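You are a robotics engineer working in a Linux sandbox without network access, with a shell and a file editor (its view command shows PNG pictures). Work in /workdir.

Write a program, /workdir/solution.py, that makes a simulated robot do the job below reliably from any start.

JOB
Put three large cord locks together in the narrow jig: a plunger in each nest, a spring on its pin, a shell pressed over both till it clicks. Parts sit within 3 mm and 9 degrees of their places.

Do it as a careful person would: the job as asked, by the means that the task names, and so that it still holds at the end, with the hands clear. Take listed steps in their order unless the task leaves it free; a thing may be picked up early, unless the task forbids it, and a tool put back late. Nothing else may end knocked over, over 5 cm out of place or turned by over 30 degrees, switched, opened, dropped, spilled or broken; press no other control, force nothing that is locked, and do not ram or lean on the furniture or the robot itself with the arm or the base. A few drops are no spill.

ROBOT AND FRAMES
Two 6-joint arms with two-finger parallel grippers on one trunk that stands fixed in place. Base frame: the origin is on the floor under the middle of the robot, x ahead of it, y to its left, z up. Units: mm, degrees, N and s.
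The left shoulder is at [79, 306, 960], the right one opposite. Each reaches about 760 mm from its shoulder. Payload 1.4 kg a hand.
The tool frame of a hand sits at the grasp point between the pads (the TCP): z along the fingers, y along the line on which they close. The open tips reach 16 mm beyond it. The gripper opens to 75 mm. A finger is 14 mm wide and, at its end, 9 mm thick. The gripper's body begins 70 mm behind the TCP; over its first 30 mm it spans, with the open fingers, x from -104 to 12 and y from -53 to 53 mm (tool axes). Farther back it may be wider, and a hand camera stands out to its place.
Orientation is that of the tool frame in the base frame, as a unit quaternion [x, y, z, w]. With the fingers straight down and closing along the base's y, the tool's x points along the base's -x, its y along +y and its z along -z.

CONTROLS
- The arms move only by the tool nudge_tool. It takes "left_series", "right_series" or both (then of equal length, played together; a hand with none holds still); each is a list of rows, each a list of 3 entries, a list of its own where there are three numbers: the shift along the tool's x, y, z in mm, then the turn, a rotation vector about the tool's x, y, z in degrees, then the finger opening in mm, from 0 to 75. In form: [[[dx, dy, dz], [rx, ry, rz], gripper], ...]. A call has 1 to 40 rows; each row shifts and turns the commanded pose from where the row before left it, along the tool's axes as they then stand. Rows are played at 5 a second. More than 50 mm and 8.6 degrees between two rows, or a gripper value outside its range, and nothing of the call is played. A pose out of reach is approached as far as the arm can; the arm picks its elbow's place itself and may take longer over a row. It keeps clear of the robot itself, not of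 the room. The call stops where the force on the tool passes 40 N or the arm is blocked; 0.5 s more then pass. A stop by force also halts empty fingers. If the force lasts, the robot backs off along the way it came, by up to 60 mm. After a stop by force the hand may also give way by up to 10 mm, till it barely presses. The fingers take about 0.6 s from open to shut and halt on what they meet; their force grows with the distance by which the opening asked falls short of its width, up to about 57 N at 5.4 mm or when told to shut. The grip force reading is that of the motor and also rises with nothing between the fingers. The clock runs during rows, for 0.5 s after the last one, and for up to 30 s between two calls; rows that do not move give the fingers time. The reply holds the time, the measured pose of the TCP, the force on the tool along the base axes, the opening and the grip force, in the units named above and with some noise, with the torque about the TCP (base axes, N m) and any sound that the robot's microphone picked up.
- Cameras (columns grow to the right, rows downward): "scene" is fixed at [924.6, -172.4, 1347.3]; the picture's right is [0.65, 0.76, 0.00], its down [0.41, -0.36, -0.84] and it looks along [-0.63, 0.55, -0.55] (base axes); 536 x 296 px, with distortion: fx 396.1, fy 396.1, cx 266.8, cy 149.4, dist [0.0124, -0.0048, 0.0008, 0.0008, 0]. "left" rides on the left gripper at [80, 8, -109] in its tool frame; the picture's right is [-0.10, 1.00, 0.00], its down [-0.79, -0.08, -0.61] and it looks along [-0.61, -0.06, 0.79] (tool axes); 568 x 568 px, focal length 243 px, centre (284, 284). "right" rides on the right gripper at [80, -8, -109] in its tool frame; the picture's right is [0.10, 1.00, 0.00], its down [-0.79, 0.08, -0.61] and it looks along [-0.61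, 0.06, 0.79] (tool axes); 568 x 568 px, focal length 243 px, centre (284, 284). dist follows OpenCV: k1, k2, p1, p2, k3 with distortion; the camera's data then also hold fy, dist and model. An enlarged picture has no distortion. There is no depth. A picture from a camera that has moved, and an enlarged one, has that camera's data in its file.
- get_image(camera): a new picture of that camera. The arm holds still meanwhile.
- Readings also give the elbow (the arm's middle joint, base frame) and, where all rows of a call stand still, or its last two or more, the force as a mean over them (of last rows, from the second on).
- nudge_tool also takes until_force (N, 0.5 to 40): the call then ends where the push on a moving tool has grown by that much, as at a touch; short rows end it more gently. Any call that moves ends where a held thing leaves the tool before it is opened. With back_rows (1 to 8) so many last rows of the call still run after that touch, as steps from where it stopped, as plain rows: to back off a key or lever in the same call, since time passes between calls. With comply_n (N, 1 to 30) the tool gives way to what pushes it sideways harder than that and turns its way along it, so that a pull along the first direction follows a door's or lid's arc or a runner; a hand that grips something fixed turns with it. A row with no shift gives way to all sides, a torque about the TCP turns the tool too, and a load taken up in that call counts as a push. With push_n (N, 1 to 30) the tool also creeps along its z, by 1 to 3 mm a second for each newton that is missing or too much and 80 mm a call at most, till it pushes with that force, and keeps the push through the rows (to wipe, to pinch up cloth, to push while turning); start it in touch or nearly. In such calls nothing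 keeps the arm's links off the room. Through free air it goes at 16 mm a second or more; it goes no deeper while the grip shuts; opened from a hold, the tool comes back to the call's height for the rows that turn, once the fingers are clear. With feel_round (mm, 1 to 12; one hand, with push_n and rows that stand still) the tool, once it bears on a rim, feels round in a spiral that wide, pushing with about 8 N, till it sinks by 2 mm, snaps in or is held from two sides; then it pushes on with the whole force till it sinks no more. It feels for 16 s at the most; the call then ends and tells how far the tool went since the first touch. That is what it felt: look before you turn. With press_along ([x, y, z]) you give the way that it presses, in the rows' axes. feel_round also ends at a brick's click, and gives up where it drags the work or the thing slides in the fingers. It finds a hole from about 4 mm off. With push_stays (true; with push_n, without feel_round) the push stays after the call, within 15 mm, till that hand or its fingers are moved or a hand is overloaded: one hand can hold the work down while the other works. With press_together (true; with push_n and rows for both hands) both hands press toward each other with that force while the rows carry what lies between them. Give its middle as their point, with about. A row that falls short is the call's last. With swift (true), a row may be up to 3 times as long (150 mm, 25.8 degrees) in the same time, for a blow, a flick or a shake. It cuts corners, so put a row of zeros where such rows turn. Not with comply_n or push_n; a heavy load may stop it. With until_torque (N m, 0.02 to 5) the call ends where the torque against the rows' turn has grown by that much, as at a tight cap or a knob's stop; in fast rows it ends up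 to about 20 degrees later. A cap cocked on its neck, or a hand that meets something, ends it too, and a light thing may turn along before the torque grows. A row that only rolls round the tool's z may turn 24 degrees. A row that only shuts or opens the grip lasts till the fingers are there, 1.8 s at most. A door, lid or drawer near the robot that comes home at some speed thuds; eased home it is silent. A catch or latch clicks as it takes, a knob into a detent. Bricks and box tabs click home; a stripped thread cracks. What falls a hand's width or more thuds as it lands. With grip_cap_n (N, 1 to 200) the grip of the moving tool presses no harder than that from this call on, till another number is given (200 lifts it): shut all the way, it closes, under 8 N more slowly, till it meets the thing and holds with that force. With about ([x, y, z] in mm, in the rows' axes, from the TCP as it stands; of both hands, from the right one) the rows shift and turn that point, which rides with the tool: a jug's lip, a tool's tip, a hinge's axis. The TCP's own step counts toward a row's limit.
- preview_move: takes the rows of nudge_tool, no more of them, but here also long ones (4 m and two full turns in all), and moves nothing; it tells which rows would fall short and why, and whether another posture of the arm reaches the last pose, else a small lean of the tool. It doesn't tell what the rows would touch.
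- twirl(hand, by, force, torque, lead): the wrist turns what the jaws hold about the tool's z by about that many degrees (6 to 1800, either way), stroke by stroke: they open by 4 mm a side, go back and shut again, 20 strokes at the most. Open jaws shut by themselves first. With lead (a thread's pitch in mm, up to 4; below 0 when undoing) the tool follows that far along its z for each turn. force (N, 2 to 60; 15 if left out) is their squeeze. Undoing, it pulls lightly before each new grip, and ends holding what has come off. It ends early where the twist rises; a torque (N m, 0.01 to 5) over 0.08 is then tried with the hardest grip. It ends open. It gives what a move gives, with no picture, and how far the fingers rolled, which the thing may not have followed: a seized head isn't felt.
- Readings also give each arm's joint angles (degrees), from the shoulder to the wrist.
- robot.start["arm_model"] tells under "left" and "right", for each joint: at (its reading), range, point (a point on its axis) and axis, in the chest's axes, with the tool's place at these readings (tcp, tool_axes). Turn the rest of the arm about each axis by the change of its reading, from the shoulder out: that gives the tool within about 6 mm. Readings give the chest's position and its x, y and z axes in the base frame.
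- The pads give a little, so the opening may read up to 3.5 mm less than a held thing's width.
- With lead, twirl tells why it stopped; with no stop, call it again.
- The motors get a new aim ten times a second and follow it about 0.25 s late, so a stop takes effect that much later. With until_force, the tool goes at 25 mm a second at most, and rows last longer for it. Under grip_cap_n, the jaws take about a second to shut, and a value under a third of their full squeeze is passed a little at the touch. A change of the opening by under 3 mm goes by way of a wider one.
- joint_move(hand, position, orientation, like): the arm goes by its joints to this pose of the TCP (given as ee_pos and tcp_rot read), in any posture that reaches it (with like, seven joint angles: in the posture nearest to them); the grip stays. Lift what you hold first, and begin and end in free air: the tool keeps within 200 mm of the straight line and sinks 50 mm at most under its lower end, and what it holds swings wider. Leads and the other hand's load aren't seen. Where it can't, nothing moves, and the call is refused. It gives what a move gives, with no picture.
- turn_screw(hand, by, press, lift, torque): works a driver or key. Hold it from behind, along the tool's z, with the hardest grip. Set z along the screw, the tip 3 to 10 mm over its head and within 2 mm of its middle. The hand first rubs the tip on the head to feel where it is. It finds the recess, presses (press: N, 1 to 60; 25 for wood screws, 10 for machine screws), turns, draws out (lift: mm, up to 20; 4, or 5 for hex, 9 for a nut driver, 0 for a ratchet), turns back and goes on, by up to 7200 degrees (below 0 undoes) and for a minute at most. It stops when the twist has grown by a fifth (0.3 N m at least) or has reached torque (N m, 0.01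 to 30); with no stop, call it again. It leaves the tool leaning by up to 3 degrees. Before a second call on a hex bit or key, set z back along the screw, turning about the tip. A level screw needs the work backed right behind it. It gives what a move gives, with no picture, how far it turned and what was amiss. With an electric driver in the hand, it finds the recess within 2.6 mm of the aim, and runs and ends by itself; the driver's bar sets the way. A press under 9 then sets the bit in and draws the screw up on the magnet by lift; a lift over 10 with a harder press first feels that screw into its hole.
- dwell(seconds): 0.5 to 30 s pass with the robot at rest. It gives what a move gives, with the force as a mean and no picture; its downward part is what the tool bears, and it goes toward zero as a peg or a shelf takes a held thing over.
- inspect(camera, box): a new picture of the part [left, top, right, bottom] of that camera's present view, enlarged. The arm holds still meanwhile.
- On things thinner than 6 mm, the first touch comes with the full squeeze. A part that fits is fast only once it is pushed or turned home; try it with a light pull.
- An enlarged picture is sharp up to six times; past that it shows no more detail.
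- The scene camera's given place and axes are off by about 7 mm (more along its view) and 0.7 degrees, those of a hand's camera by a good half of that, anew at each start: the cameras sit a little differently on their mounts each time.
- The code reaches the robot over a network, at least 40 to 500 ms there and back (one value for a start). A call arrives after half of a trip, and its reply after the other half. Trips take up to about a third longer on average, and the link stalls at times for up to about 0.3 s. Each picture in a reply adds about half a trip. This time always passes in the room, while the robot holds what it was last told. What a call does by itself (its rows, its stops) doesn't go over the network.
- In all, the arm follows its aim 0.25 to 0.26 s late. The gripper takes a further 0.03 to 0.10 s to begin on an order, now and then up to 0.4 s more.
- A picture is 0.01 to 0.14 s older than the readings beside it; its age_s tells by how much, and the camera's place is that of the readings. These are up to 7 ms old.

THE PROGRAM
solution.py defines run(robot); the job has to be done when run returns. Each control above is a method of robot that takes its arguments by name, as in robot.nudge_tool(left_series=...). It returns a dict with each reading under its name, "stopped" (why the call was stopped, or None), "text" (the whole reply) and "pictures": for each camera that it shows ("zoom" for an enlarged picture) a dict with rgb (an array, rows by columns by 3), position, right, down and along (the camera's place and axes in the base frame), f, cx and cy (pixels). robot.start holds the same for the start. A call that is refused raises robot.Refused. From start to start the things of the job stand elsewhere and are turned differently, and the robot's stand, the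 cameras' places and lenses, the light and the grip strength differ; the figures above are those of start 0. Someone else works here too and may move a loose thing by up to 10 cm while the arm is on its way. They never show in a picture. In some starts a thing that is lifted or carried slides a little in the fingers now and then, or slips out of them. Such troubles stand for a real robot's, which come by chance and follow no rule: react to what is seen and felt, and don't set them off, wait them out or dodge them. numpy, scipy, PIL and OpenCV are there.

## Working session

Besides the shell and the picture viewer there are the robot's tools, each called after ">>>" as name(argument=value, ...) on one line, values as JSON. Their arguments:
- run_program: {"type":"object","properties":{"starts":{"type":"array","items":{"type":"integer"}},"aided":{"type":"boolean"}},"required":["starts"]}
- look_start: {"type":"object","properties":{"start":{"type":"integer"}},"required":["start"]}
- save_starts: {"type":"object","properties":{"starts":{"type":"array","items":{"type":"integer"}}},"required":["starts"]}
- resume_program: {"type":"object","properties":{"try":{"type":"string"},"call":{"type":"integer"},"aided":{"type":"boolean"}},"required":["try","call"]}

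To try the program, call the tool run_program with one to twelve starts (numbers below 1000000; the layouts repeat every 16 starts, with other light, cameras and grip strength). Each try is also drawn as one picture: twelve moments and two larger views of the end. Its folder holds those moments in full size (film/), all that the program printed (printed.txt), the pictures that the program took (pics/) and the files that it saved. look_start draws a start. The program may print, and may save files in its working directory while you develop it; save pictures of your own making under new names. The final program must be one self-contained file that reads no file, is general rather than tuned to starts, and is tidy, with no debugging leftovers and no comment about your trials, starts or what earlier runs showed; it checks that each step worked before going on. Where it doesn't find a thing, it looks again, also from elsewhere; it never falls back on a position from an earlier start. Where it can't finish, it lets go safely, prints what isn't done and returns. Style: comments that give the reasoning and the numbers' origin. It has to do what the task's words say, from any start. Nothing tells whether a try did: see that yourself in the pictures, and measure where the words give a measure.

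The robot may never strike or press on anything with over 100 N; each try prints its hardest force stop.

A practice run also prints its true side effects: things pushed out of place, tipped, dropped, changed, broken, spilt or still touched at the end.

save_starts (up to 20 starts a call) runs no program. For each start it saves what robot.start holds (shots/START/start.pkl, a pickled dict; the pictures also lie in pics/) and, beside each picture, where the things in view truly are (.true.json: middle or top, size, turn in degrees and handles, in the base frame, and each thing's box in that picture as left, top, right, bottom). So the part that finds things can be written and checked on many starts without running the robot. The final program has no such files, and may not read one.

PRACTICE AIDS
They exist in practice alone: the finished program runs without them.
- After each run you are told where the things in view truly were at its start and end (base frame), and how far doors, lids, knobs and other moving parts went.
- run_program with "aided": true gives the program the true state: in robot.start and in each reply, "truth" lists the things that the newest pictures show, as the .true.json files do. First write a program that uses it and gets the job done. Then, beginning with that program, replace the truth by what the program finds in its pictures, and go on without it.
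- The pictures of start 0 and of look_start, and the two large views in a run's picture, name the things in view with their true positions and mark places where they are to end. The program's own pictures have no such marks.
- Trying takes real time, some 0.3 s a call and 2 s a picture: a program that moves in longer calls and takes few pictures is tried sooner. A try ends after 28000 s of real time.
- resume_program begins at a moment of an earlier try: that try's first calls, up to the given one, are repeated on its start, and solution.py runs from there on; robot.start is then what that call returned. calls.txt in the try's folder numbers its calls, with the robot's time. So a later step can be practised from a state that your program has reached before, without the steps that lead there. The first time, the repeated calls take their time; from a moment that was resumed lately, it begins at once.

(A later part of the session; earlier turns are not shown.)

```bash
cd /workdir/dev; cat p6_arm.py p7_space.py
```

```text
# ----------------------------------------------------------------------------
# Cameras and arms.
# ----------------------------------------------------------------------------
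class Mishap(Exception):
    """A step has not worked: look again and try anew."""


# Half of each joint's backlash, which the readings do not show, and how far its motor lags behind
# its aim through friction. Both are from small moves to and fro in front of the jig.
BACKLASH = np.array([0.145, 0.07, 0.01, 0.02, 0.065, 0.04]) * DEG
FRICTION = np.array([0.05, 0.3, 0.05, 0.55, 0.45, 0.5]) * DEG
# N mm per radian that a joint's motor gives for lagging behind its aim, from presses on the jig.
STIFFNESS = np.array([250, 420, 280, 22, 20, 20]) * 1e3
# A load of so many N is a touch: the force reading's noise is under 1 N.
TOUCH = 3.5
LINK_BALL = np.r_[box(28, 28, 28), 48 * np.eye(3), -48 * np.eye(3)]


class Camera:
    def __init__(self, robot, name, node):
        self.robot, self.name, self.node = robot, name, node
        self.whole = View(robot.start['pictures'][name], node)
        self.blockers = []

    def look(self, point=None, radius=0.0):
        """A new picture, enlarged till it just holds a ball round the point."""
        size = self.whole.size
        zoom = 0 if point is None else min(size.min() / (2 * radius * self.whole.scale(point)), 6)
        if zoom < 1.15:
            return View(self.robot.get_image(camera=self.name)['pictures'][self.name], self.node, self.blockers)
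        half = size / zoom / 2
        middle = np.clip(self.whole.project(point), half, size - half)
        return View(self.enlarged(np.r_[middle - half, middle + half].round()), self.node, self.blockers)

    def enlarged(self, frame):
        return self.robot.inspect(camera=self.name, box=[int(v) for v in frame])['pictures']['zoom']

    def scan(self, points, fineness):
        """Enlarged pictures, joined into one, that show these points at up to so many pixels per mm."""
        size, uv = self.whole.size, self.whole.project(points)
        tile = np.round(size / np.clip(fineness / self.whole.scale(points.mean(0)), 1.5, 6))
        # Neighbours overlap by two pixels, as the whole picture is slightly distorted.
        cells = np.unique((uv - uv.min(0)) // (tile - 2), axis=0)
        corners = np.unique(np.clip(np.floor(uv.min(0)) + cells * (tile - 2), 0, size - tile), axis=0)
        pictures = [self.enlarged(np.r_[corner, corner + tile]) for corner in corners]
        first = pictures[0]
        places = np.round([[first['cx'] - p['cx'], first['cy'] - p['cy']] for p in pictures]).astype(int)
        places -= places.min(0)
        height, width = first['rgb'].shape[:2]
        rgb = np.empty((*(places.max(0)[::-1] + (height, width)), 3), np.uint8)
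        rgb[:] = np.median(np.concatenate([p['rgb'][::8, ::8] for p in pictures]), (0, 1))
        for (u, v), p in zip(places, pictures):
            rgb[v:v + height, u:u + width] = p['rgb']
        return View(dict(first, rgb=rgb, cx=first['cx'] + places[0, 0], cy=first['cy'] + places[0, 1]),
                    self.node, self.blockers)


class ReadingError:
    """Learns how the tool's true pose differs from its reading: a Gaussian process.

    The sizes come from comparing readings with pictures of the jig: most of the error is a
    constant offset of each joint, a little changes with posture, and half a millimetre
    holds only till the arm has moved on by a few centimetres.
    """

    def __init__(self, chain):
        self.chain, self.places, self.infos, self.pulls = chain, [], [], []
        self.solver = None

    def place(self, q, travel):
        T, J = self.chain.forward(q), self.chain.jacobian(q)
        turn_only, frame, tool = J.copy(), np.eye(6), np.kron(np.eye(2), T[:3, :3])
        turn_only[:3], frame[:3, 3:] = 0, -skew(T[:3, 3] - [500, 0, TABLE])
        steady = np.c_[J * 1.6 * DEG, turn_only * 0.5 * DEG, frame @ spread(10, 0.7) ** 0.5,
                       tool @ spread(1.5, 0.15) ** 0.5]
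        return q, travel, steady, np.c_[J * 0.04 * DEG, spread(0.3, 0.02) ** 0.5]

    @staticmethod
    def kernel(a, b):
        (qa, sa, fa, ga), (qb, sb, fb, gb) = ([np.array(v) for v in zip(*p)] for p in (a, b))
        alike = np.exp(-0.5 * ((qa[:, None] - qb[None]) ** 2).sum(2) / (32 * DEG) ** 2)
        recent = np.exp(-np.abs(sa[:, None] - sb[None]) / 30)
        return (np.vstack(fa) @ np.vstack(fb).T + np.kron(alike, spread(0.9, 0.2))
                + np.kron(recent, np.ones((6, 6))) * (np.vstack(ga) @ np.vstack(gb).T))

    def add(self, q, travel, info, pull):
        if self.places and travel - self.places[-1][1] < 0.5:
            self.infos[-1], self.pulls[-1] = self.infos[-1] + info, self.pulls[-1] + pull
        else:
            # The first fixes are wide pictures of the jig and stay; of the rest the oldest go.
            for series, item in ((self.places, self.place(q, travel)), (self.infos, info), (self.pulls, pull)):
                series[:] = series[:8] + series[8:][-50:] + [item]
        self.solver = None

    def predict(self, q, travel):
        here = [self.place(q, travel)]
        prior = self.kernel(here, here)
        if not self.places:
            return np.zeros(6), prior
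        if self.solver is None:
            info = block_diag(*self.infos)
            self.solver = np.linalg.solve(np.eye(len(info)) + info @ self.kernel(self.places, self.places),
                                          np.c_[np.concatenate(self.pulls), info])
        k = self.kernel(here, self.places)
        cov = prior - k @ self.solver[:, 1:] @ k.T
        return k @ self.solver[:, 0], (cov + cov.T) / 2 + spread(0.1, 0.02)


class Arm:
    """One arm. `tool` is the node of its true pose; the camera and the fingers hang on it."""

    def __init__(self, robot, hand):
        self.robot, self.hand, self.chain = robot, hand, Chain(robot.start, hand)
        self.error = ReadingError(self.chain)
        self.read = read_pose(robot.start, hand)
        self.travel, self.way = 0.0, np.ones(6)          # each joint's last sense of turning
        self.width = self.opening = min(robot.start[hand + '_width'], 75)
        self.given_mount = inv(self.read) @ View(robot.start['pictures'][hand]).read
        self.tool = Node(self.read)
        self.body = Node(np.eye(4), hand_shape(self.width), parent=self.tool)
        self.camera = Camera(robot, hand, Node(self.given_mount, parent=self.tool))
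        self.limbs = Node(np.eye(4))
        # The upward force read after a descent in free air, and what the hand now bears beyond it.
        self.friction, self.load, self.bent = 2.5, 0.0, False
        self.sounds, self.lookouts = [], []
        self.sync(self.read)
        # The joint angles round which the present command holds the arm, and their variance (mm2).
        self.rest, self.doubt, self.lead = self.q, 9.0, 0

    def sync(self, reading=None):
        """Learn from any fit of the tool since the last reading, and take a new one."""
        tool, read = self.tool, self.read
        if reading is not None:
            read = self.chain.forward(self.chain.inverse(reading)[0] - self.way * BACKLASH)
        if tool.cov is not tool.prior_cov and not self.bent:
            after, before = np.linalg.inv(tool.cov), np.linalg.inv(tool.prior_cov)
            self.error.add(self.q, self.travel, after - before,
                           after @ gap(tool.local, self.read) - before @ gap(tool.prior, self.read))
        moved = gap(read, self.read)
        self.travel += max(norm(moved[:3]) + 60 * norm(moved[3:]) - 0.4, 0)
        self.read, self.q = read, self.chain.inverse(read)[0]
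        self.offset, cov = self.error.predict(self.q, self.travel)
        # Under a load the arm bends unread, by about 2 mm for 15 N. Nothing is learned from that.
        self.bent = self.load > TOUCH
        tool.reset(nudged(read, self.offset), cov + self.bent * spread(0.13 * self.load, 0.03 * self.load))
        self.limbs.shape = Shape()
        bones = self.chain.skeleton(self.q)
        for a, b in zip(bones, bones[1:]):
            self.limbs.shape.solid(np.r_[a + LINK_BALL, b + LINK_BALL], edges=False)

    def calibrate(self):
        """Find the camera's true place on the hand from how it sees the fingers, open and nearly shut."""
        mount, tool = self.camera.node, self.tool
        mount.reset(self.given_mount, spread(4, 0.5))
        tool.reset(tool.local, None)
        wide = View(self.robot.start['pictures'][self.hand], mount), Node(np.eye(4), finger_shape(self.width),
                                                                         parent=tool)
        fit([wide], blurs=(6, 4, 2, 1), step=3, seek=10)
        self.grip(14)
        close = self.look(self.tool.T[:3, 3], 36), Node(np.eye(4), finger_shape(self.width), parent=tool)
        close[0].blockers = []
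        tool.reset(tool.local, None)
        fit([wide, close], blurs=(4, 2, 1, 1), step=3, seek=3)
        mount.reset(mount.local, None)
        self.sync()

    def look(self, point=None, radius=0.0):
        view = self.camera.look(point, radius)
        self.sync(view.read @ inv(self.given_mount))
        return view

    def joints(self, goal):
        """The joint readings at which the tool truly has this pose."""
        q = self.chain.inverse(nudged(goal, -self.offset))[0]
        far = norm(gap(goal, self.tool.T)[:3])
        return self.chain.inverse(nudged(goal, -self.error.predict(q, self.travel + far)[0]))[0]

    def follow(self, path, touch=False, push=None):
        """Go through joint angles, one a row. With `touch` the hand may come to bear on something.

        A joint that turns back has its friction and backlash taken up at once, so that all start together.
        With `push`, one number a row, the aims lead further by what makes the tool push straight down so hard.
        """
        def aim():
            return self.chain.forward(self.rest + self.way * (FRICTION + BACKLASH) + self.lead)

        last, rows, first, farthest, way = aim(), [], self.rest, self.rest, self.way
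        for k, q in enumerate(path):
            self.way = np.where((farthest - q) * self.way > 0.03 * DEG, -self.way, self.way)
            farthest = np.where((q - farthest) * self.way > 0, q, farthest)
            self.rest = q
            self.lead = 0 if push is None else -push[k] * self.chain.jacobian(q)[2] / STIFFNESS
            step = gap(aim(), last)
            pieces = int(max(norm(step[:3]) / 48, norm(step[3:]) / (8.4 * DEG))) + 1
            for _ in range(pieces):
                new = nudged(last, step / pieces)
                row, last = inv(last) @ new, new
                rows.append([row[:3, 3].tolist(), (rotvec(row[:3, :3]) / DEG).tolist(), self.opening])
        rows.append([[0, 0, 0], [0, 0, 0], self.opening])
        for k in range(0, len(rows), 40):
            reply = self.robot.nudge_tool(**{self.hand + '_series': rows[k:k + 40]})
            self.sounds.append(str(reply.get('heard')))
            self.width, self.force = reply[self.hand + '_width'], np.array(reply[self.hand + '_ft_force'])
            self.load = max(self.force[2] - self.friction, 0) * touch
            self.body.shape = hand_shape(self.width)
            self.sync(read_pose(reply, self.hand))
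            if reply['stopped']:
                # After a stop the command is the reading.
                self.rest, self.lead, self.doubt = self.q - self.way * FRICTION, 0, 9.0
                raise Mishap(f"the {self.hand} arm was stopped: {reply['stopped']}")
        far = norm(self.chain.jacobian(self.q)[:3] @ (self.rest - first))
        if far and push is None and not self.bent:
            # The arm sticks at random within 0.5 mm of where the command holds it: average that out.
            self.doubt += 0.15 ** 2 + (0.03 * far) ** 2 + 0.5 ** 2 * (self.way != way)[:4].any()
            gain = self.doubt / (self.doubt + 0.5 ** 2)
            self.rest = self.rest + (self.q - self.rest) * [gain, gain, gain, gain, 1, 1]
            self.doubt *= 1 - gain

    def line(self, start, end, pace):
        """Joint angles that take the tool straight from one set to another, `pace` mm a row."""
        a, b = self.chain.forward(start), self.chain.forward(end)
        step = gap(b, a)
        count = int(max(norm(step[:3]) / pace, norm(step[3:]) / (6 * DEG))) + 1
        return list(self.chain.inverse(np.array([nudged(a, step * (k + 1) / count) for k in range(count)]))[0])

    def gentle(self, goal):
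        """Joint angles for a pose. The last two joints are sticky: the others make up for small turns of them."""
        q = self.joints(goal)
        J, spared = self.chain.jacobian(q)[:3], (q - self.rest) * (np.arange(6) > 3)
        spared[np.abs(spared) > 0.5 * DEG] = 0
        return q - spared + np.r_[np.linalg.solve(J[:, :3], J @ spared), 0, 0, 0]

    def descend(self, goal, touch=False):
        """Come straight down on a pose, from 6 mm at least: that is how the arm lands most exactly."""
        height = max(self.tool.T[2, 3] - goal[2, 3] - 2, 6)
        top = self.gentle(shift(0, 0, height) @ goal)
        self.follow([*self.line(self.rest, top, 8), *self.line(top, self.gentle(goal), 3.5)], touch)
        if not touch:
            self.friction += 0.5 * (self.force[2] - self.friction)

    def rise(self, height):
        """Straight up, as far as the arm reaches."""
        steps = np.linspace(0, height, int(height / 4) + 2)[1:]
        path, room = self.chain.inverse(np.array([shift(0, 0, s) @ self.chain.forward(self.rest) for s in steps]))
        self.follow(path[:int(np.cumprod(room > 0).sum())])

    def sink(self, depth):
        """Straight down, slowly, maybe onto something."""
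        self.follow(self.line(self.rest, self.chain.inverse(shift(0, 0, -depth) @ self.chain.forward(self.rest))[0], 2),
                    True)

    def bear_down(self, start, end):
        """Change the downward push from one force to another, by up to 3 N a row, and hold it briefly."""
        push = np.r_[np.linspace(start, end, int(abs(end - start) / 3) + 2)[1:], end]
        self.follow([self.rest] * len(push), True, push)

    @property
    def empty(self):
        """Fingers that hold something stay at least 2 mm wider than they are asked to."""
        return self.width < self.opening + 0.8

    def grip(self, opening):
        self.opening = float(np.clip(opening, 0, 75))
        self.follow([self.rest] * 3, True)


# ----------------------------------------------------------------------------
# Keeping clear of things.
# ----------------------------------------------------------------------------
def prism(T, x, y, z, pad=0.0):
    """The planes of a box that is carried down to the floor: what clears it may rise straight up."""
    planes = [[1, 0, 0, -x[1]], [-1, 0, 0, x[0]], [0, 1, 0, -y[1]], [0, -1, 0, y[0]], [0, 0, 1, -z[1]]]
    return (np.array(planes) - [0, 0, 0, pad]) @ inv(T)


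def prism_round(node, pad=0.0):
    """The upright prism that holds a node's shape, turned like its flattest axis."""
    axes = node.T[:3, :3].T
    frame = pose(rot(Z * heading(axes[np.abs(axes[:, 2]).argmin()])), node.T[:3, 3])
    corners = apply(inv(frame) @ node.T, node.shape.corners)
    return prism(frame, *np.c_[corners.min(0), corners.max(0)], pad)


def outside(planes, points):
    return (np.asarray(points) @ planes[:, :3].T + planes[:, 3]).max(-1)


def leaflet_prism(T, pad):
    planes = [[1, 0, 0, -210], [-1, 0, 0, -210], [0, -0.867, 0.498, -83.7], [0, 0.988, 0.155, -95.3], [0, 0, 1, -265]]
    return (np.array(planes) - [0, 0, 0, pad]) @ inv(T)


def cluster(points, radii):
    """Balls, with the middle and the radius of one that holds them all."""
    points = np.asarray(points, float)
    middle = (points.min(0) + points.max(0)) / 2
    return points, np.broadcast_to(radii, len(points)), middle, (np.linalg.norm(points - middle, axis=1) + radii).max()


# What a finger touches is stouter than it looks: 14 mm wide and 9 thick at its end, which is rounded.
# Rows: the tool's z, then the finger's least and greatest x and its outer face's distance from the pad.
FINGER_BULK = np.array([(-50, -64, 7.5, 23.5), (-12.8, -30.5, 7, 13), (14, -7, 7, 9.5), (17.4, -4.2, 4.2, 9)])


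@functools.cache
def hand_balls(width, play=0.0):
    """The hand as clusters of balls, fingertips first, as each finger opens by `play` from a width.

    The eyes guide only the fingertips, so farther back the radii grow by what 1.5 degrees would make.
    """
    groups = []
    for stations in ((17.4, 14, 11.5, 9, 6, 3), (0, -4, -8, -12.8, -18), (-24, -31, -38, -44, -50)):
        points = []
        for z in stations:
            back, front, outer = (np.interp(z, FINGER_BULK[:, 0], column) for column in FINGER_BULK.T[1:])
            sides = width / 2 + np.linspace(0, outer + play, 4)
            points.append(grid(np.linspace(back, front, 3 if z > 5 else 5), np.r_[sides, -sides], [z]))
        groups.append(np.concatenate(points))
    for x in ((-104, -90, -75), (-60, -46, -32), (-17, -3, 12)):
        groups.append(np.r_[grid(x, np.linspace(-53, 53, 9), [-70]), grid(x[::2], [-53, 0, 53], [-100])])
    return [cluster(p, 0.026 * np.maximum(np.linalg.norm(p - FINGER_TIP * Z, axis=1) - 8, 0)) for p in groups] + [
        cluster([[80, 8, -109], [80, -8, -109], [55, 0, -112], [30, 0, -115]], [21, 21, 17, 17]),
        cluster([[-44, 0, z] for z in (-120, -150, -180)], 46)]


class Space:
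    """The room's obstacles as convex prisms. Floors are those that fingertips may come close to."""

    def __init__(self, floors, others):
        self.floors, self.planes = len(floors), np.array([*floors, *others])

    def gaps(self, points):
        """(..., 3) -> (..., obstacle): distance from each, a little low near its edges."""
        return functools.reduce(np.maximum, (points @ p[:, :3].T + p[:, 3] for p in self.planes.transpose(1, 0, 2)))

    def hand(self, tools, clusters, enough=8.0):
        """For tool poses (n, 4, 4): how far the fingertips stay off the floors, and all else off all.

        Distances beyond `enough` are given as that.
        """
        least = np.full((2, len(tools)), float(enough))
        for k, (points, radii, middle, reach) in enumerate(clusters):
            i, j = np.nonzero(self.gaps(tools[:, :3, :3] @ middle + tools[:, :3, 3]) < reach + enough)
            planes = self.planes[j] @ tools[i]
            gaps = functools.reduce(np.maximum, (p[:, :3] @ points.T + p[:, 3:] for p in planes.transpose(1, 0, 2)))
            np.minimum.at(least, (((j >= self.floors) | (k > 0)).astype(int), i), (gaps - radii).min(1))
        return least

    def links(self, chain, q):
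        """How far the forearm and the wrist stay off all, for joint angles (n, 6)."""
        _, elbow, fore, wrist = np.moveaxis(chain.skeleton(q), 1, 0)
        return self.gaps(np.array([elbow, (elbow + fore) / 2, (elbow + 3 * fore) / 4, fore, wrist])).min((0, 2)) - 55


# Out of the way of the other arm and of the scene camera: drawn in, raised and turned outward.
PARKED = {'left': np.array([-50, -10, 95, 78, 90, 0]) * DEG, 'right': np.array([50, -10, 95, 78, 90, 0]) * DEG}


def joint_line(chain, a, b, pace):
    """Joint angles evenly from a to b, so that the tool goes about `pace` mm a row."""
    far = norm(chain.forward(a)[:3, 3] - chain.forward(b)[:3, 3])
    count = int(max(far / pace, np.abs(b - a).max() / (0.2 * pace * DEG))) + 1
    return a + (b - a) * np.linspace(0, 1, count + 1)[1:, None]


def route(arm, goal, space, load=None, pace=30.0):
    """Joint readings that take the arm to the readings `goal`: up, across and down, as low as is safe."""
    chain = arm.chain
    balls = hand_balls(round(max(arm.width, arm.opening)))
    if load is not None:
        balls = balls + [cluster(apply(load.local, box(*load.kind.half)), 1.0)]

    def raised(q, z):
        T = chain.forward(q)
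        rise = max(z - T[2, 3], 0)
        steps = np.linspace(0, rise, int(rise / (0.6 * pace)) + 2)
        path, room = chain.inverse(np.array([shift(0, 0, s) @ T for s in steps]))
        return path[:max(int(np.cumprod(room > 2 * DEG).sum()), 1)]

    def clearance(path):
        tools = np.array([nudged(chain.forward(q), arm.offset) for q in path])
        return min(space.hand(tools, balls, 15).min(), space.links(chain, path).min())

    best = None
    for z in TABLE + np.array([45, 60, 80, 105, 140, 190, 250]):
        up, down = raised(arm.q, z), raised(goal, z)[::-1]
        drawn_in = [np.r_[q[0], PARKED[arm.hand][1:]] for q in (up[-1], down[0])]
        for stops in [[]] + ([drawn_in[:1], drawn_in[1:], drawn_in] if z > TABLE + 100 else []):
            corners = [up[-1], *stops, down[0]]
            room = min(clearance(np.r_[[a], joint_line(chain, a, b, 10)]) for a, b in zip(corners, corners[1:]))
            # Corners are cut by a few mm on the move, so the arm rests for a row at each.
            across = [q for a, b in zip(corners, corners[1:]) for q in (a, *joint_line(chain, a, b, pace))]
            path = [*up[1:], *across, *down]
            if room >= 12:
                return path
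            if best is None or room > best[0]:
                best = room, path
    return best[1] if best[0] > 3 else None
```

```bash
cd /workdir/dev; cat p8_find.py p90_plan.py
```

```text
# ----------------------------------------------------------------------------
# Finding the board and the jig.
# ----------------------------------------------------------------------------
def colours(rgb):
    """Soft masks: the green mat, the brown board and the dark grey of the jig."""
    r, g, b = (cv2.GaussianBlur(rgb.astype(np.float32), (0, 0), 0.7) + 5).transpose(2, 0, 1)
    light = (r + g + b) / 3
    green = np.clip(((g - r) / light - 0.10) / 0.12, 0, 1)
    brown = np.clip(((r - g) / light - 0.08) / 0.10, 0, 1) * np.clip(((g - b) / light + 0.02) / 0.08, 0, 1)
    grey = (np.clip((0.30 - (np.abs(g - r) + np.abs(g - b)) / light) / 0.12, 0, 1)
            * np.clip((170 - light) / 40, 0, 1))
    return green, brown, grey


def slab_guesses(view, inner, outer, z, half, count):
    """Poses on the table of a rectangle, z high, that has the colour `inner` with `outer` round it."""
    cell, reach = 5.0, 130
    steps = np.arange(-reach, reach + 1) * cell
    guesses, scores = [], []
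    size = (2 * np.round(np.array(half) / cell) + 1).astype(int)
    for yaw in np.arange(0, 180, 4) * DEG:
        # Squares round the middle of the arms' common reach, along the rectangle's own axes.
        points = apply(pose(rot(Z * yaw), [450, 0, z]), grid(steps, steps, [0.0])).reshape(len(steps), -1, 3)
        uv = view.project(points)
        a, b = (view.sample(m, uv) * view.inside(uv) for m in (inner, outer))
        within, around = ([cv2.boxFilter(m, -1, tuple(int(n) for n in s[::-1]), normalize=False) for m in (a, b)]
                          for s in (size, size + 6))
        rim = np.prod(size + 6) - np.prod(size)
        score = within[0] / np.prod(size) + (0.5 * (around[1] - within[1]) - (around[0] - within[0])) / rim
        for i, j in zip(*np.nonzero((score == cv2.dilate(score, np.ones((9, 9)))) & (score > 0.3))):
            guesses.append([*points[i, j, :2], yaw / DEG * 2])
            scores.append(score[i, j])
    if not guesses:
        return []
    guesses = np.array(guesses)
    return [pose(rot(Z * guesses[k, 2] / 2 * DEG), [*guesses[k, :2], 0])
            for k in peaks(guesses, np.array(scores), 30, count)]


def slide_fit(view, body, span, span_deg, others=()):
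    """Search round a body's pose on its level with the camera held still, then fit it. Returns its support."""
    view, start, cov = view.frozen(), body.T, spread([20, 20, 0.01], [0.01, 0.01, 10])
    # Over more than about 35 mm the body's looks change too much for one search.
    count, results = int(span / 36) + 1, [(0.0, start)]
    for x, y in grid(*[(2 * np.arange(count) + 1 - count) * span / count] * 2):
        body.reset(shift(x, y, 0) @ start, cov)
        probe, first, reach = Probe(view, body, others, 2, 3.0), body.T, 1.15 * span / count
        if probe.n < max(0.25 * probe.whole, 20):
            continue
        centre = first[:3, 3]
        step = max(1.5 / view.scale(centre), reach / 12)
        moves = grid(*[np.arange(-reach, reach + 0.1, step)] * 2, np.linspace(-span_deg, span_deg, 13) * DEG)
        R = Rotation.from_rotvec(moves[:, 2:] * Z).as_matrix().transpose(0, 2, 1)
        pick = np.linspace(0, probe.n - 1, 120).astype(int)
        scores = view.match((probe.points[pick] - centre) @ R + centre + (moves * [1, 1, 0])[:, None],
                            probe.directions[pick] @ R, max(1, round(0.7 * step * view.scale(centre))))
        for k in peaks(moves * [1, 1, 100], scores, 2.5 * step, 3):
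            body.reset(nudged(first, np.r_[moves[k, :2], 0, 0, 0, moves[k, 2]]), cov)
            results.append((mean_support(fit([(view, body)], others, (2.5, 1.5, 1), 4.0)), body.T))
    support, T = max(results, key=lambda r: r[0])
    body.reset(T, cov)
    return support


# ----------------------------------------------------------------------------
# Finding the parts.
# ----------------------------------------------------------------------------
class Part(Node):
    def __init__(self, kind, T, cov, parent=None):
        super().__init__(T, kind.shape, cov, parent)
        self.kind = kind
        self.nest = None                      # its number, once the part is in one
        self.home = False                     # it sits there as it should
        self.clicked = False
        self.doubt = 0.0                      # a cost that lets other parts go first


def lying_spread(kind, R, mm, deg):
    """How a resting part may differ from a guess: only an upright shell can rock, in its own plane."""
    cov = spread([mm, mm, 0.3], [0.5, 0.5, 0.01 if kind is SPRING and abs(R[2, 2]) > 0.5 else deg])
    if kind is SHELL and abs(R[2, 1]) < 0.5:
        cov[3:, 3:] += np.outer(R[:, 1], R[:, 1]) * (6 * DEG) ** 2
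    return cov


def whiteness(view):
    """Soft mask of white plastic. The mat is low in red and the board in blue."""
    if 'white' not in view.fields:
        level = cv2.GaussianBlur(view.rgb[..., ::2].min(2).astype(np.float32), (0, 0), 1)
        mat = colours(view.rgb)[0] > 0.5
        usual = np.median(level[mat]) if mat.mean() > 0.03 else 70
        view.fields['white'] = np.clip((level - 1.15 * usual - 15) / 30, 0, 1)
    return view.fields['white']


def coverage(view, part, mask, others):
    """The mean of a mask over the part's visible bulk, and in a band round its outline."""
    points = apply(part.T, part.shape.corners[:, None] * np.array([0.45, 0.8])[:, None]).reshape(-1, 3)
    points = points[view.inside(view.project(points)) & ~view.blocked(points, others, part)]
    if len(points) < 12:
        return 0.0, 0.0
    hull = cv2.convexHull(view.project(apply(part.T, part.shape.corners)).astype(np.float32))[:, 0]
    band = hull + unit(hull - hull.mean(0)) * 3 * view.scale(part.T[:3, 3])
    return tuple(float(view.sample(mask, p[None]).mean()) for p in (view.project(points), band))


def judge(view, part, others):
    """How well a view bears a part out: as a share, and as mm of edge seen beyond what chance gives.

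    The share is None if the view shows too little of the part.
    """
    probe = part.shape.probe(view, part, others, 4, 3.0)
    if probe.n < max(0.3 * probe.whole, 10) or not view.inside(view.project(apply(part.T, part.shape.corners))).all():
        return None, 0.0
    scale = view.scale(part.T[:3, 3])
    if part.kind is SPRING:
        inside, around = coverage(view, part, probe.view.tone[..., 0] / 100, others)
        share = probe.support() * np.clip((inside - around) / 0.45, 0, 1)
    else:
        share = probe.support(max(1.0, 0.17 * scale)) * min(coverage(view, part, whiteness(view), others)[0] / 0.2, 1)
    return share, (share - 0.55) * probe.n * max(3.0 / scale, 0.25)


def guess_poses(view, pixel, kind):
    """Slide a kind's outline round a pixel in all its resting poses: the best (score, turn, pixel)."""
    eye, spot = view.cam.T[:3, 3], view.on_level(pixel, TABLE + 12)
    reach = max(0.8 * kind.half.max(), 9) * view.scale(spot)
    step = max(reach / 13, 1.5)
    shifts, guesses = grid(*[np.arange(-reach, reach, step)] * 2), []
    for rest, span in kind.rests:
        yaws, scores, middles = np.arange(0, span, 12 * DEG), [], []
        for yaw in yaws:
            T = pose(rot(Z * yaw) @ rest, spot)
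            points, directions, _ = kind.shape.samples(apply(inv(T), eye), kind.half.max() / 6)
            points = apply(T, points)
            uv = view.project(points)
            across = unit(view.project(points + directions @ T[:3, :3].T) - uv)[:, ::-1] * [1, -1]
            seen = view.wires(T) if kind is SPRING else view
            score = seen.agreement(uv + shifts[:, None], across, max(round(0.7 * step), 1))
            scores.append(score.max())
            middles.append(pixel + shifts[score.argmax()])
        guesses += [(scores[k], rot(Z * yaws[k]) @ rest, middles[k])
                    for k in peaks(yaws[:, None], np.array(scores), 30 * DEG, 4 if span > 4 else 2)]
    return [g for g in guesses if g[0] > 0.65 * max(g[0] for g in guesses)]


def identify(views, pixel, kinds, levels, others):
    """The part of these kinds that best explains the views round a pixel of the first, or None.

    levels(point, margin) gives the heights of the surfaces that a part may stand on near a point.
    """
    view, best, most = views[0], None, -5.0
    spot = view.on_level(pixel, TABLE + 12)
    blurs = np.array([1.2, 0.7, 0.4]) * np.clip(view.scale(spot), 2.5, 4)
    guesses = [(kind, *guess) for kind in kinds for guess in guess_poses(view, pixel, kind)]
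    for kind, score, R, middle in guesses:
        for level in levels(spot, 18) if score > 0.5 * max(g[1] for g in guesses) else ():
            T = pose(R, view.on_level(middle, level + kind.height(R)))
            if level not in levels(T[:3, 3], 3):
                continue
            part = Part(kind, T, lying_spread(kind, R, 3, 10))
            pairs = [(v, part) for v in views]
            restore = remember(n for n in free_nodes(pairs) if n is not part)
            fit(pairs, others, blurs, 3.0)
            shares, lengths = zip(*(judge(v, part, others) for v in views))
            restore()
            # Most parts stand upright: it takes 6 mm more of edge to believe otherwise.
            evidence = sum(lengths) - 6 * (R[2, 2] < 0.5)
            if (shares[0] or 0) > 0.66 and evidence > most:
                best, most, part.doubt = part, evidence, 12 * max(0.9 - shares[0], 0)
    return best


def find_parts(view, allowed, levels, known, furniture):
    """The parts in a view beside the known ones. allowed(points) tells where on the table they may be."""
    view, found = view.frozen(), []
    scale = view.scale(view.on_level(view.size / 2, TABLE))
    white = cv2.morphologyEx(whiteness(view), cv2.MORPH_OPEN, round_kernel(2 * scale))
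    wiry = view.ripple(round_kernel(0.9 * scale)) * (1 - cv2.dilate(white, round_kernel(1.5 * scale)))
    for mask, size, kinds in ((white, 4, (PLUNGER, SHELL)), (wiry, 2, (SPRING,))):
        mask = cv2.GaussianBlur(mask, (0, 0), size * scale)
        pixels = np.argwhere(mask[::3, ::3] > 0.3)[:, ::-1] * 3
        spots = view.on_level(pixels, TABLE + 1)
        keep = allowed(spots)
        keep[keep] = ~view.blocked(spots[keep])
        pixels = pixels[keep]

        def unexplained(part):
            hull = cv2.convexHull(view.project(apply(part.T, part.shape.corners)).astype(np.float32))
            return np.array([cv2.pointPolygonTest(hull, p, True) < -2.5 * scale for p in pixels.tolist()], bool)

        for part in (*known, *found):
            pixels = pixels[unexplained(part)]
        for _ in range(30):
            if not len(pixels):
                break
            pixel = pixels[mask[pixels[:, 1], pixels[:, 0]].argmax()]
            part = identify([view], pixel, kinds, levels, [*furniture, *known, *found])
            pixels = pixels[np.linalg.norm(pixels - pixel, axis=1) > 3.5 * size * scale]
            # What is mostly hidden behind another part may only have borrowed that one's edges.
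            if part and allowed(part.T[None, :3, 3])[0] and not any(
                    p.shape.hides(apply(inv(p.T) @ part.T, part.shape.corners), apply(inv(p.T), view.cam.T[:3, 3]),
                                  1.0).mean() > 0.5 or norm(part.T[:3, 3] - p.T[:3, 3]) < 7 for p in (*known, *found)):
                found.append(part)
                pixels = pixels[unexplained(part)]
    return found


def seek_in_plane(views, kind, T, frame, span, span_deg, others):
    """Find a part that may have slid and turned from T in the x-z plane of a frame, as between the pads.

    Returns the share of it that the views bear out, and its pose.
    """
    views, axes = [v.frozen() for v in views], np.kron(np.eye(2), frame[:3, :3])
    cov = axes @ spread([2, 0.5, 2], [2, 6, 2]) @ axes.T
    steps = np.linspace(-span, span, 2 * int(span) + 1)
    moves, turns = grid(steps, [0.0], steps) @ frame[:3, :3].T, np.arange(-span_deg, span_deg + 1, 6.0)
    scores = np.zeros((len(turns), len(moves)))
    for row, turn in zip(scores, turns):
        trial = Part(kind, screw(frame[:3, 1], T[:3, 3], turn * DEG) @ T, cov)
        for probe in (kind.shape.probe(v, trial, others, 2, 6.0) for v in views):
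            if probe.n >= 10:
                row += probe.view.match(probe.points + moves[:, None], probe.directions,
                                        max(round(0.5 * probe.view.scale(T[:3, 3])), 1))
    guesses = np.c_[np.repeat(turns, len(moves)), np.tile(moves, (len(turns), 1))]
    best, most = (0.0, T), -np.inf
    for turn, *move in guesses[peaks(guesses, scores.ravel(), np.array([10, 2.5, 2.5, 2.5]), 5)]:
        trial = Part(kind, shift(move) @ screw(frame[:3, 1], T[:3, 3], turn * DEG) @ T, cov)
        fit([(v, trial) for v in views], others, (4, 2, 1), 4.0)
        shares, lengths = zip(*(judge(v, trial, others) for v in views))
        if sum(lengths) > most:
            best, most = (next((s for s in shares if s is not None), 0.0), trial.T), sum(lengths)
    return best


def spring_shows(view, plunger, others):
    """Whether a spring stands on a plunger's pin; None if the view cannot tell.

    An empty notch looks much like wires, so only the spring's top counts, which stands clear of the pin.
    """
    side = unit(np.cross(plunger.T[:3, 2], plunger.T[:3, 3] - view.cam.T[:3, 3]))
    axis = apply(plunger.T, np.linspace(PIN_TIP + 2.5, NOTCH_FLOOR + 2 * SPRING_HALF[2] - 0.5, 9)[:, None] * Z)
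    if view.blocked(axis, others).mean() > 0.3:
        return None
    points = axis + np.array([-1.5, 0, 1.5, -7, -6, 6, 7])[:, None, None] * side
    wires = view.sample(view.wires(plunger.T).tone[..., 0], view.project(points)).mean(1) / 100
    return bool(wires[:3].mean() - wires[3:].mean() > 0.3)

# ----------------------------------------------------------------------------
# Choosing grasps.
# ----------------------------------------------------------------------------
PLAY = 3.0                                    # between each open finger and the part, as a rule
REGRASP = 4.0                                 # the cost of setting a part down on the way
BARE_HAND = hand_shape(10)


@functools.cache
def grasps(kind):
    """All the clean ways to hold a kind: the tool's poses in the part's frame, the widths, and costs."""
    found, thin = [], X if kind is SPRING else Y
    for axis, aim, cost in kind.grips:
        for turn in np.arange(0, 360, 3) * DEG:
            along = rot(axis * turn) @ (X if axis[2] else Z)
            R = np.c_[np.cross(axis, along), axis, along]
            width = 2 * kind.half @ np.abs(axis)
            found.append((pose(R, aim - along * (FINGER_TIP - kind.bite)), width, cost))
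            # A part that lies flat is taken with a corner of the pads, which just touches the table.
            down = thin * np.sign(along @ thin)
            if along @ down > 0.5 and abs(axis @ thin) < 0.5:
                corner = np.array([np.clip(40 * R[:, 0] @ down, -5.5, 5.5), 0, FINGER_TIP])
                lowest = max(down @ R @ [x, 0, z] for z, *sides, _ in FINGER_BULK[-2:] for x in sides)
                depth = kind.half @ np.abs(thin) - 0.1
                origin = aim - R @ (corner * [0.5, 0, 1] - 0.8 * depth * Z)
                found.append((pose(R, origin + down * (depth - lowest - origin @ down)), width, cost + 0.6))
    return tuple(np.array(column) for column in zip(*found))


def ramp(value, free, worst, cost, give=0.0):
    """No cost at `free`, growing to `cost` at `worst`, and not allowed beyond, but for a share `give`."""
    share = np.maximum((value - free) / (worst - free), 0)
    return np.where(share > 1 + give, np.inf, cost * share ** 2)


def tool_costs(arm, tools, widths, space, eye, give=0.0, play=PLAY):
    """What it costs an arm to work with its tool at each of these poses, which lie close together."""
    costs = ramp(np.abs(tools[:, 2, 1]), 0.12, 0.6, 20) + ramp(tools[:, 2, 2], -0.75, -0.3, 2, give)
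    point = (tools @ [0, 0, FINGER_TIP, 1]).mean(0)[:3]
    # A typical posture tells how the readings will be off there.
    out = unit((point - arm.chain.points[0]) * [1, 1, 0])
    typical = arm.chain.inverse(pose(np.c_[-out, np.cross(Z, out), -Z] @ rot(-0.4 * Y), point))[0]
    offset = arm.error.predict(typical, arm.travel + 100)[0]
    live = np.nonzero(costs < np.inf)[0]
    for rise in (40, 0):
        read = tools[live]
        read[:, :3, :3] = rot(-offset[3:]) @ read[:, :3, :3]
        read[:, :3, 3] += rise * Z - offset[:3]
        q, room = arm.chain.inverse(read)
        # With the elbow bent by less than 30 degrees the force reading runs wild.
        costs[live] += ramp(room / DEG, 15, 3, 1.5, give) + ramp(q[:, 2] / DEG, 50, 30, 1.5, give)
        keep = costs[live] < np.inf
        live, q = live[keep], q[keep]
    if len(live):
        tools, widths = tools[live], np.broadcast_to(widths, len(costs))[live]
        extra = ramp(space.links(arm.chain, q), 30, 5, 3, give)
        for width in np.unique(widths):
            floor, rest = space.hand(tools[widths == width], hand_balls(width, play))
            extra[widths == width] += ramp(floor, 1.5, -0.4, 0.7, 4 * give) + ramp(rest, 7, 0.5, 4, give)
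        # The hand's camera sees best from 55 degrees off the plumb line. The scene camera should
        # see the fingertips too, and from another side.
        sight = tools[:, :3, :3] @ unit([80, 0, -125])
        toward = unit(eye - point)
        extra += ((np.arccos(sight[:, 2]) / DEG - 52) / 35) ** 2 + 6 * np.maximum(sight @ toward - 0.75, 0)
        eyes = ((eye - tools[:, :3, 3])[:, None] @ tools[:, :3, :3])[:, 0]
        bones = arm.chain.skeleton(q)[:, 1:] - point
        bones = np.concatenate([bones, (bones[:, 1:] + bones[:, :-1]) / 2], 1)
        extra += 2.0 * (BARE_HAND.hides(eyes, np.array([0, 0, FINGER_TIP + 4]), 1.0)
                        | (np.linalg.norm(np.cross(bones, toward), axis=2).min(1) < 60))
        costs[live] += extra
    return costs


def grasp_costs(arm, kind, T, space, eye, give=0.0):
    """For each clean grasp of a part at T: what it costs this arm, and the best tool pose for it."""
    keys, widths, plain = grasps(kind)
    twins = T @ kind.twins
    if kind is SPRING:
        # It is never held by its lower end.
        twins = twins[twins[:, 2, 2] > -0.5]
    tools = twins[:, None] @ keys
    costs = tool_costs(arm, tools.reshape(-1, 4, 4), np.tile(widths, len(twins)), space, eye, give)
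    costs = costs.reshape(len(twins), -1) + plain
    return costs.min(0), tools[costs.argmin(0), np.arange(len(keys))]


def pinches(part, count=24000):
    """Rough ways to take a part that lies too awkwardly for a clean one: clean grasps, askew at random.

    The closing pads square the part up, or at least hold it well enough to bring it into the open.
    Returns the tool's poses, the widths to clear, the clean grasps that they come from, and costs.
    """
    kind, random = part.kind, np.random.default_rng(0)
    keys, widths, plain = grasps(kind)
    clean = (part.T @ kind.twins)[:, None] @ keys
    twin, key = np.nonzero((np.abs(clean[..., 2, 1]) < 0.15) & (clean[..., 2, 2] < -0.3))
    chosen = random.integers(len(key), size=count)
    clean, key = clean[twin, key][chosen], key[chosen]
    lean, yaw, slide, lift = random.uniform(-1, 1, (4, count)) * [[0.55], [0.8], [0.5 * kind.half[0]], [3]]
    lean *= random.random(count) < 0.6
    level = unit(np.cross(clean[:, :3, 1], Z))
    R = (Rotation.from_rotvec(yaw[:, None] * Z) * Rotation.from_rotvec(lean[:, None] * level)).as_matrix()
    tools = clean.copy()
    tools[:, :3, :3] = R @ clean[:, :3, :3]
    tools[:, :3, 3] += ((clean - tools)[:, :3, 2] * (FINGER_TIP - 3) + slide[:, None] * level
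                        + np.maximum(lift, 0)[:, None] * Z)
    # Centre the fingers on the part, and see how much of it comes between the pads.
    corners = part.shape.corners
    bulk = np.concatenate([corners * [a, 1, b] if kind is not SPRING else corners * [1, 1, a * (2 * b - 1)]
                           for a in (0.2, 0.5, 0.75, 1) for b in (0.2, 0.6, 1)])
    bulk = apply(part.T, bulk[random.choice(len(bulk), 300)])
    local = (bulk - tools[:, None, :3, 3]) @ tools[:, :3, :3]
    low, high = local[..., 1].min(1), local[..., 1].max(1)
    tools[:, :3, 3] += tools[:, :3, 1] * ((low + high) / 2)[:, None]
    between = (np.abs(local[..., 0]) < 5) & (local[..., 2] < FINGER_TIP - 1)
    caught = np.where(between, local[..., 1], -99).max(1) - np.where(between, local[..., 1], 99).min(1)
    good = (caught > 0.9 * widths[key]) & (between.mean(1) > 0.04)
    # Pads that meet a broad side askew may not square it up.
    costs = plain[key] + (yaw ** 2 + lean ** 2) * (6 + widths[key] / 2) + 0.4 * np.maximum(lift, 0) + (
        slide / kind.half[0]) ** 2 * 4
    return tools[good], np.ceil(high - low)[good], clean[good], widths[key][good], costs[good]


class Grasp:
    """How an arm is to take a part. `grip` is the tool's pose in the part's frame.

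    The fingers must clear `span` by `play`. Shut, they stand `width` apart along `axis` of the part.
    """

    def __init__(self, cost, arm, part, tool, width, span=None, clean=None, play=PLAY):
        self.cost, self.arm, self.part, self.width, self.play = cost, arm, part, width, play
        self.grip, self.span = inv(part.T) @ tool, span or width
        self.axis = part.T[:3, :3].T @ (tool if clean is None else clean)[:3, 1]
        self.rough = clean is not None


class Planner:
    """Plans how to bring a part of a kind to a nest, if need be by way of free spots on the mat."""

    def __init__(self, bench, kind, nest):
        self.bench, self.kind, self.nest, self.eye = bench, kind, nest, bench.scene.node.T[:3, 3]
        self.last = self.costs(self.seat(), bench.space(nest=nest))
        if self.last.min() == np.inf:
            self.last = self.costs(self.seat(), bench.space(nest=nest), 0.15)

    def seat(self):
        return shift(0, 0, self.kind.drop) @ self.bench.seat(self.kind, self.nest)

    def costs(self, T, space, give=0.0):
        return np.concatenate([grasp_costs(arm, self.kind, T, space, self.eye, give)[0] for arm in self.bench.arms])

    def detours(self):
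        """The stops, what each grasp costs at each, and what is left to do from each."""
        space, stops, table = self.bench.space(), [], []
        for spot in self.bench.free_spots():
            for rest, span in self.kind.rests:
                for yaw in np.arange(0, span, 22.5 * DEG):
                    stops.append(pose(rot(Z * yaw) @ rest, spot + Z * self.kind.height(rest)))
                    table.append(self.costs(stops[-1], space) + (rest[2, 2] < 0.5))
        table = np.array(table).reshape(-1, len(self.last))
        left = (table + self.last).min(1) + REGRASP
        holding = (table + left[:, None]).min(0, initial=np.inf)
        return stops, table, np.minimum(left, (table + holding).min(1) + REGRASP)

    def grasp(self, parts, grudge):
        """The best way to take one of the parts, or None. grudge(arm, part, tools) gives further costs."""
        firsts = []
        for part in parts:
            space = self.bench.space(without=[part], nest=part.nest)
            for k, arm in enumerate(self.bench.arms):
                costs, tools = grasp_costs(arm, self.kind, part.T, space, self.eye)
                firsts.append((k, part, costs + part.doubt + grudge(arm, part, tools), tools))

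        def best(onward):
            totals = np.array([costs + onward.reshape(2, -1)[k] for k, _, costs, _ in firsts])
            row, key = np.unravel_index(totals.argmin(), totals.shape)
            k, part, _, tools = firsts[row]
            return Grasp(totals[row, key], self.bench.arms[k], part, tools[key], grasps(self.kind)[1][key])

        found = best(self.last)
        if found.cost >= 2 * REGRASP + self.last.min():
            _, table, left = self.detours
            found = best(np.minimum(self.last, (table + left[:, None]).min(0, initial=np.inf)))
        if found.cost > 6 * REGRASP + self.last.min():
            found = min([found, *(self.pinch(part, grudge) for part in parts)], key=lambda g: g.cost)
        return found if found.cost < np.inf else None

    def pinch(self, part, grudge):
        """The best rough way to take a part. Two more carries are reckoned to follow it."""
        space, options = self.bench.space(without=[part]), []
        tools, spans, clean, widths, plain = pinches(part)
        for arm in self.bench.arms:
            for play, cost in ((PLAY, 0), (1.5, 3)):
                costs = plain + cost + grudge(arm, part, tools) + tool_costs(arm, tools, spans, space, self.eye, 0.1, play)
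                k = costs.argmin()
                options.append(Grasp(costs[k] + part.doubt + 4 * REGRASP + self.last.min(), arm, part, tools[k],
                                     widths[k], spans[k], clean[k], play))
        return min(options, key=lambda g: g.cost)

    def target(self, arm, part, seat_cost):
        """Where to put a part as it is now held: its pose there, and whether that is its place in the nest."""
        def best(T, space):
            twins = T @ part.kind.twins
            if part.kind is SPRING:
                # Its own ends are alike, but the fingers must be at the upper one.
                twins = twins[twins[:, 2, 2] * (inv(part.local) @ [0, 0, FINGER_TIP - 3, 1])[2] > -0.5]
            costs = tool_costs(arm, twins @ inv(part.local), round(arm.width + 1), space, self.eye, 0.2)
            return costs.min(), twins[costs.argmin()]

        cost, T = best(self.seat(), self.bench.space(nest=self.nest))
        found = cost + seat_cost, shift(0, 0, -self.kind.drop) @ T, True
        if found[0] >= 2 * REGRASP + self.last.min():
            space, (stops, _, left) = self.bench.space(), self.detours
            for stop, onward in zip(stops, np.minimum(left, 60)):
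                if onward < found[0] and space.gaps(stop[:3, 3])[1:].min() > 25:
                    cost, T = best(stop, space)
                    found = min(found, (cost + onward + (abs(T[2, 2]) < 0.5), T, False), key=lambda f: f[0])
        if found[0] == np.inf:
            raise Mishap(f'no place was found to put the {part.kind.name}')
        return found[1:]


def best_order(bench):
    """The leaflet's order, unless a finished lock would then stand in the hand's way."""
    eye = bench.scene.node.T[:3, 3]

    @functools.cache
    def cost(kind, nest, done):
        placed = [Part(k, bench.seat(k, n), None) for k, n in done]
        for part, (_, n) in zip(placed, done):
            part.nest = n
        space = bench.space(without=bench.parts, nest=nest, extra=placed)
        T = shift(0, 0, kind.drop) @ bench.seat(kind, nest)
        return min(40, *(grasp_costs(arm, kind, T, space, eye)[0].min() for arm in bench.arms))

    def total(order):
        return sum(cost(kind, nest, frozenset(order[:k])) for k, (kind, nest) in enumerate(order))

    leaflet = [(kind, 0) for kind in KINDS] + [(kind, nest) for kind in KINDS for nest in (1, 2)]
    other = min(([(kind, nest) for nest in nests for kind in KINDS] for nests in ((0, 1, 2), (2, 1, 0))), key=total)
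    return other if total(other) < total(leaflet) - 2 else leaflet
```

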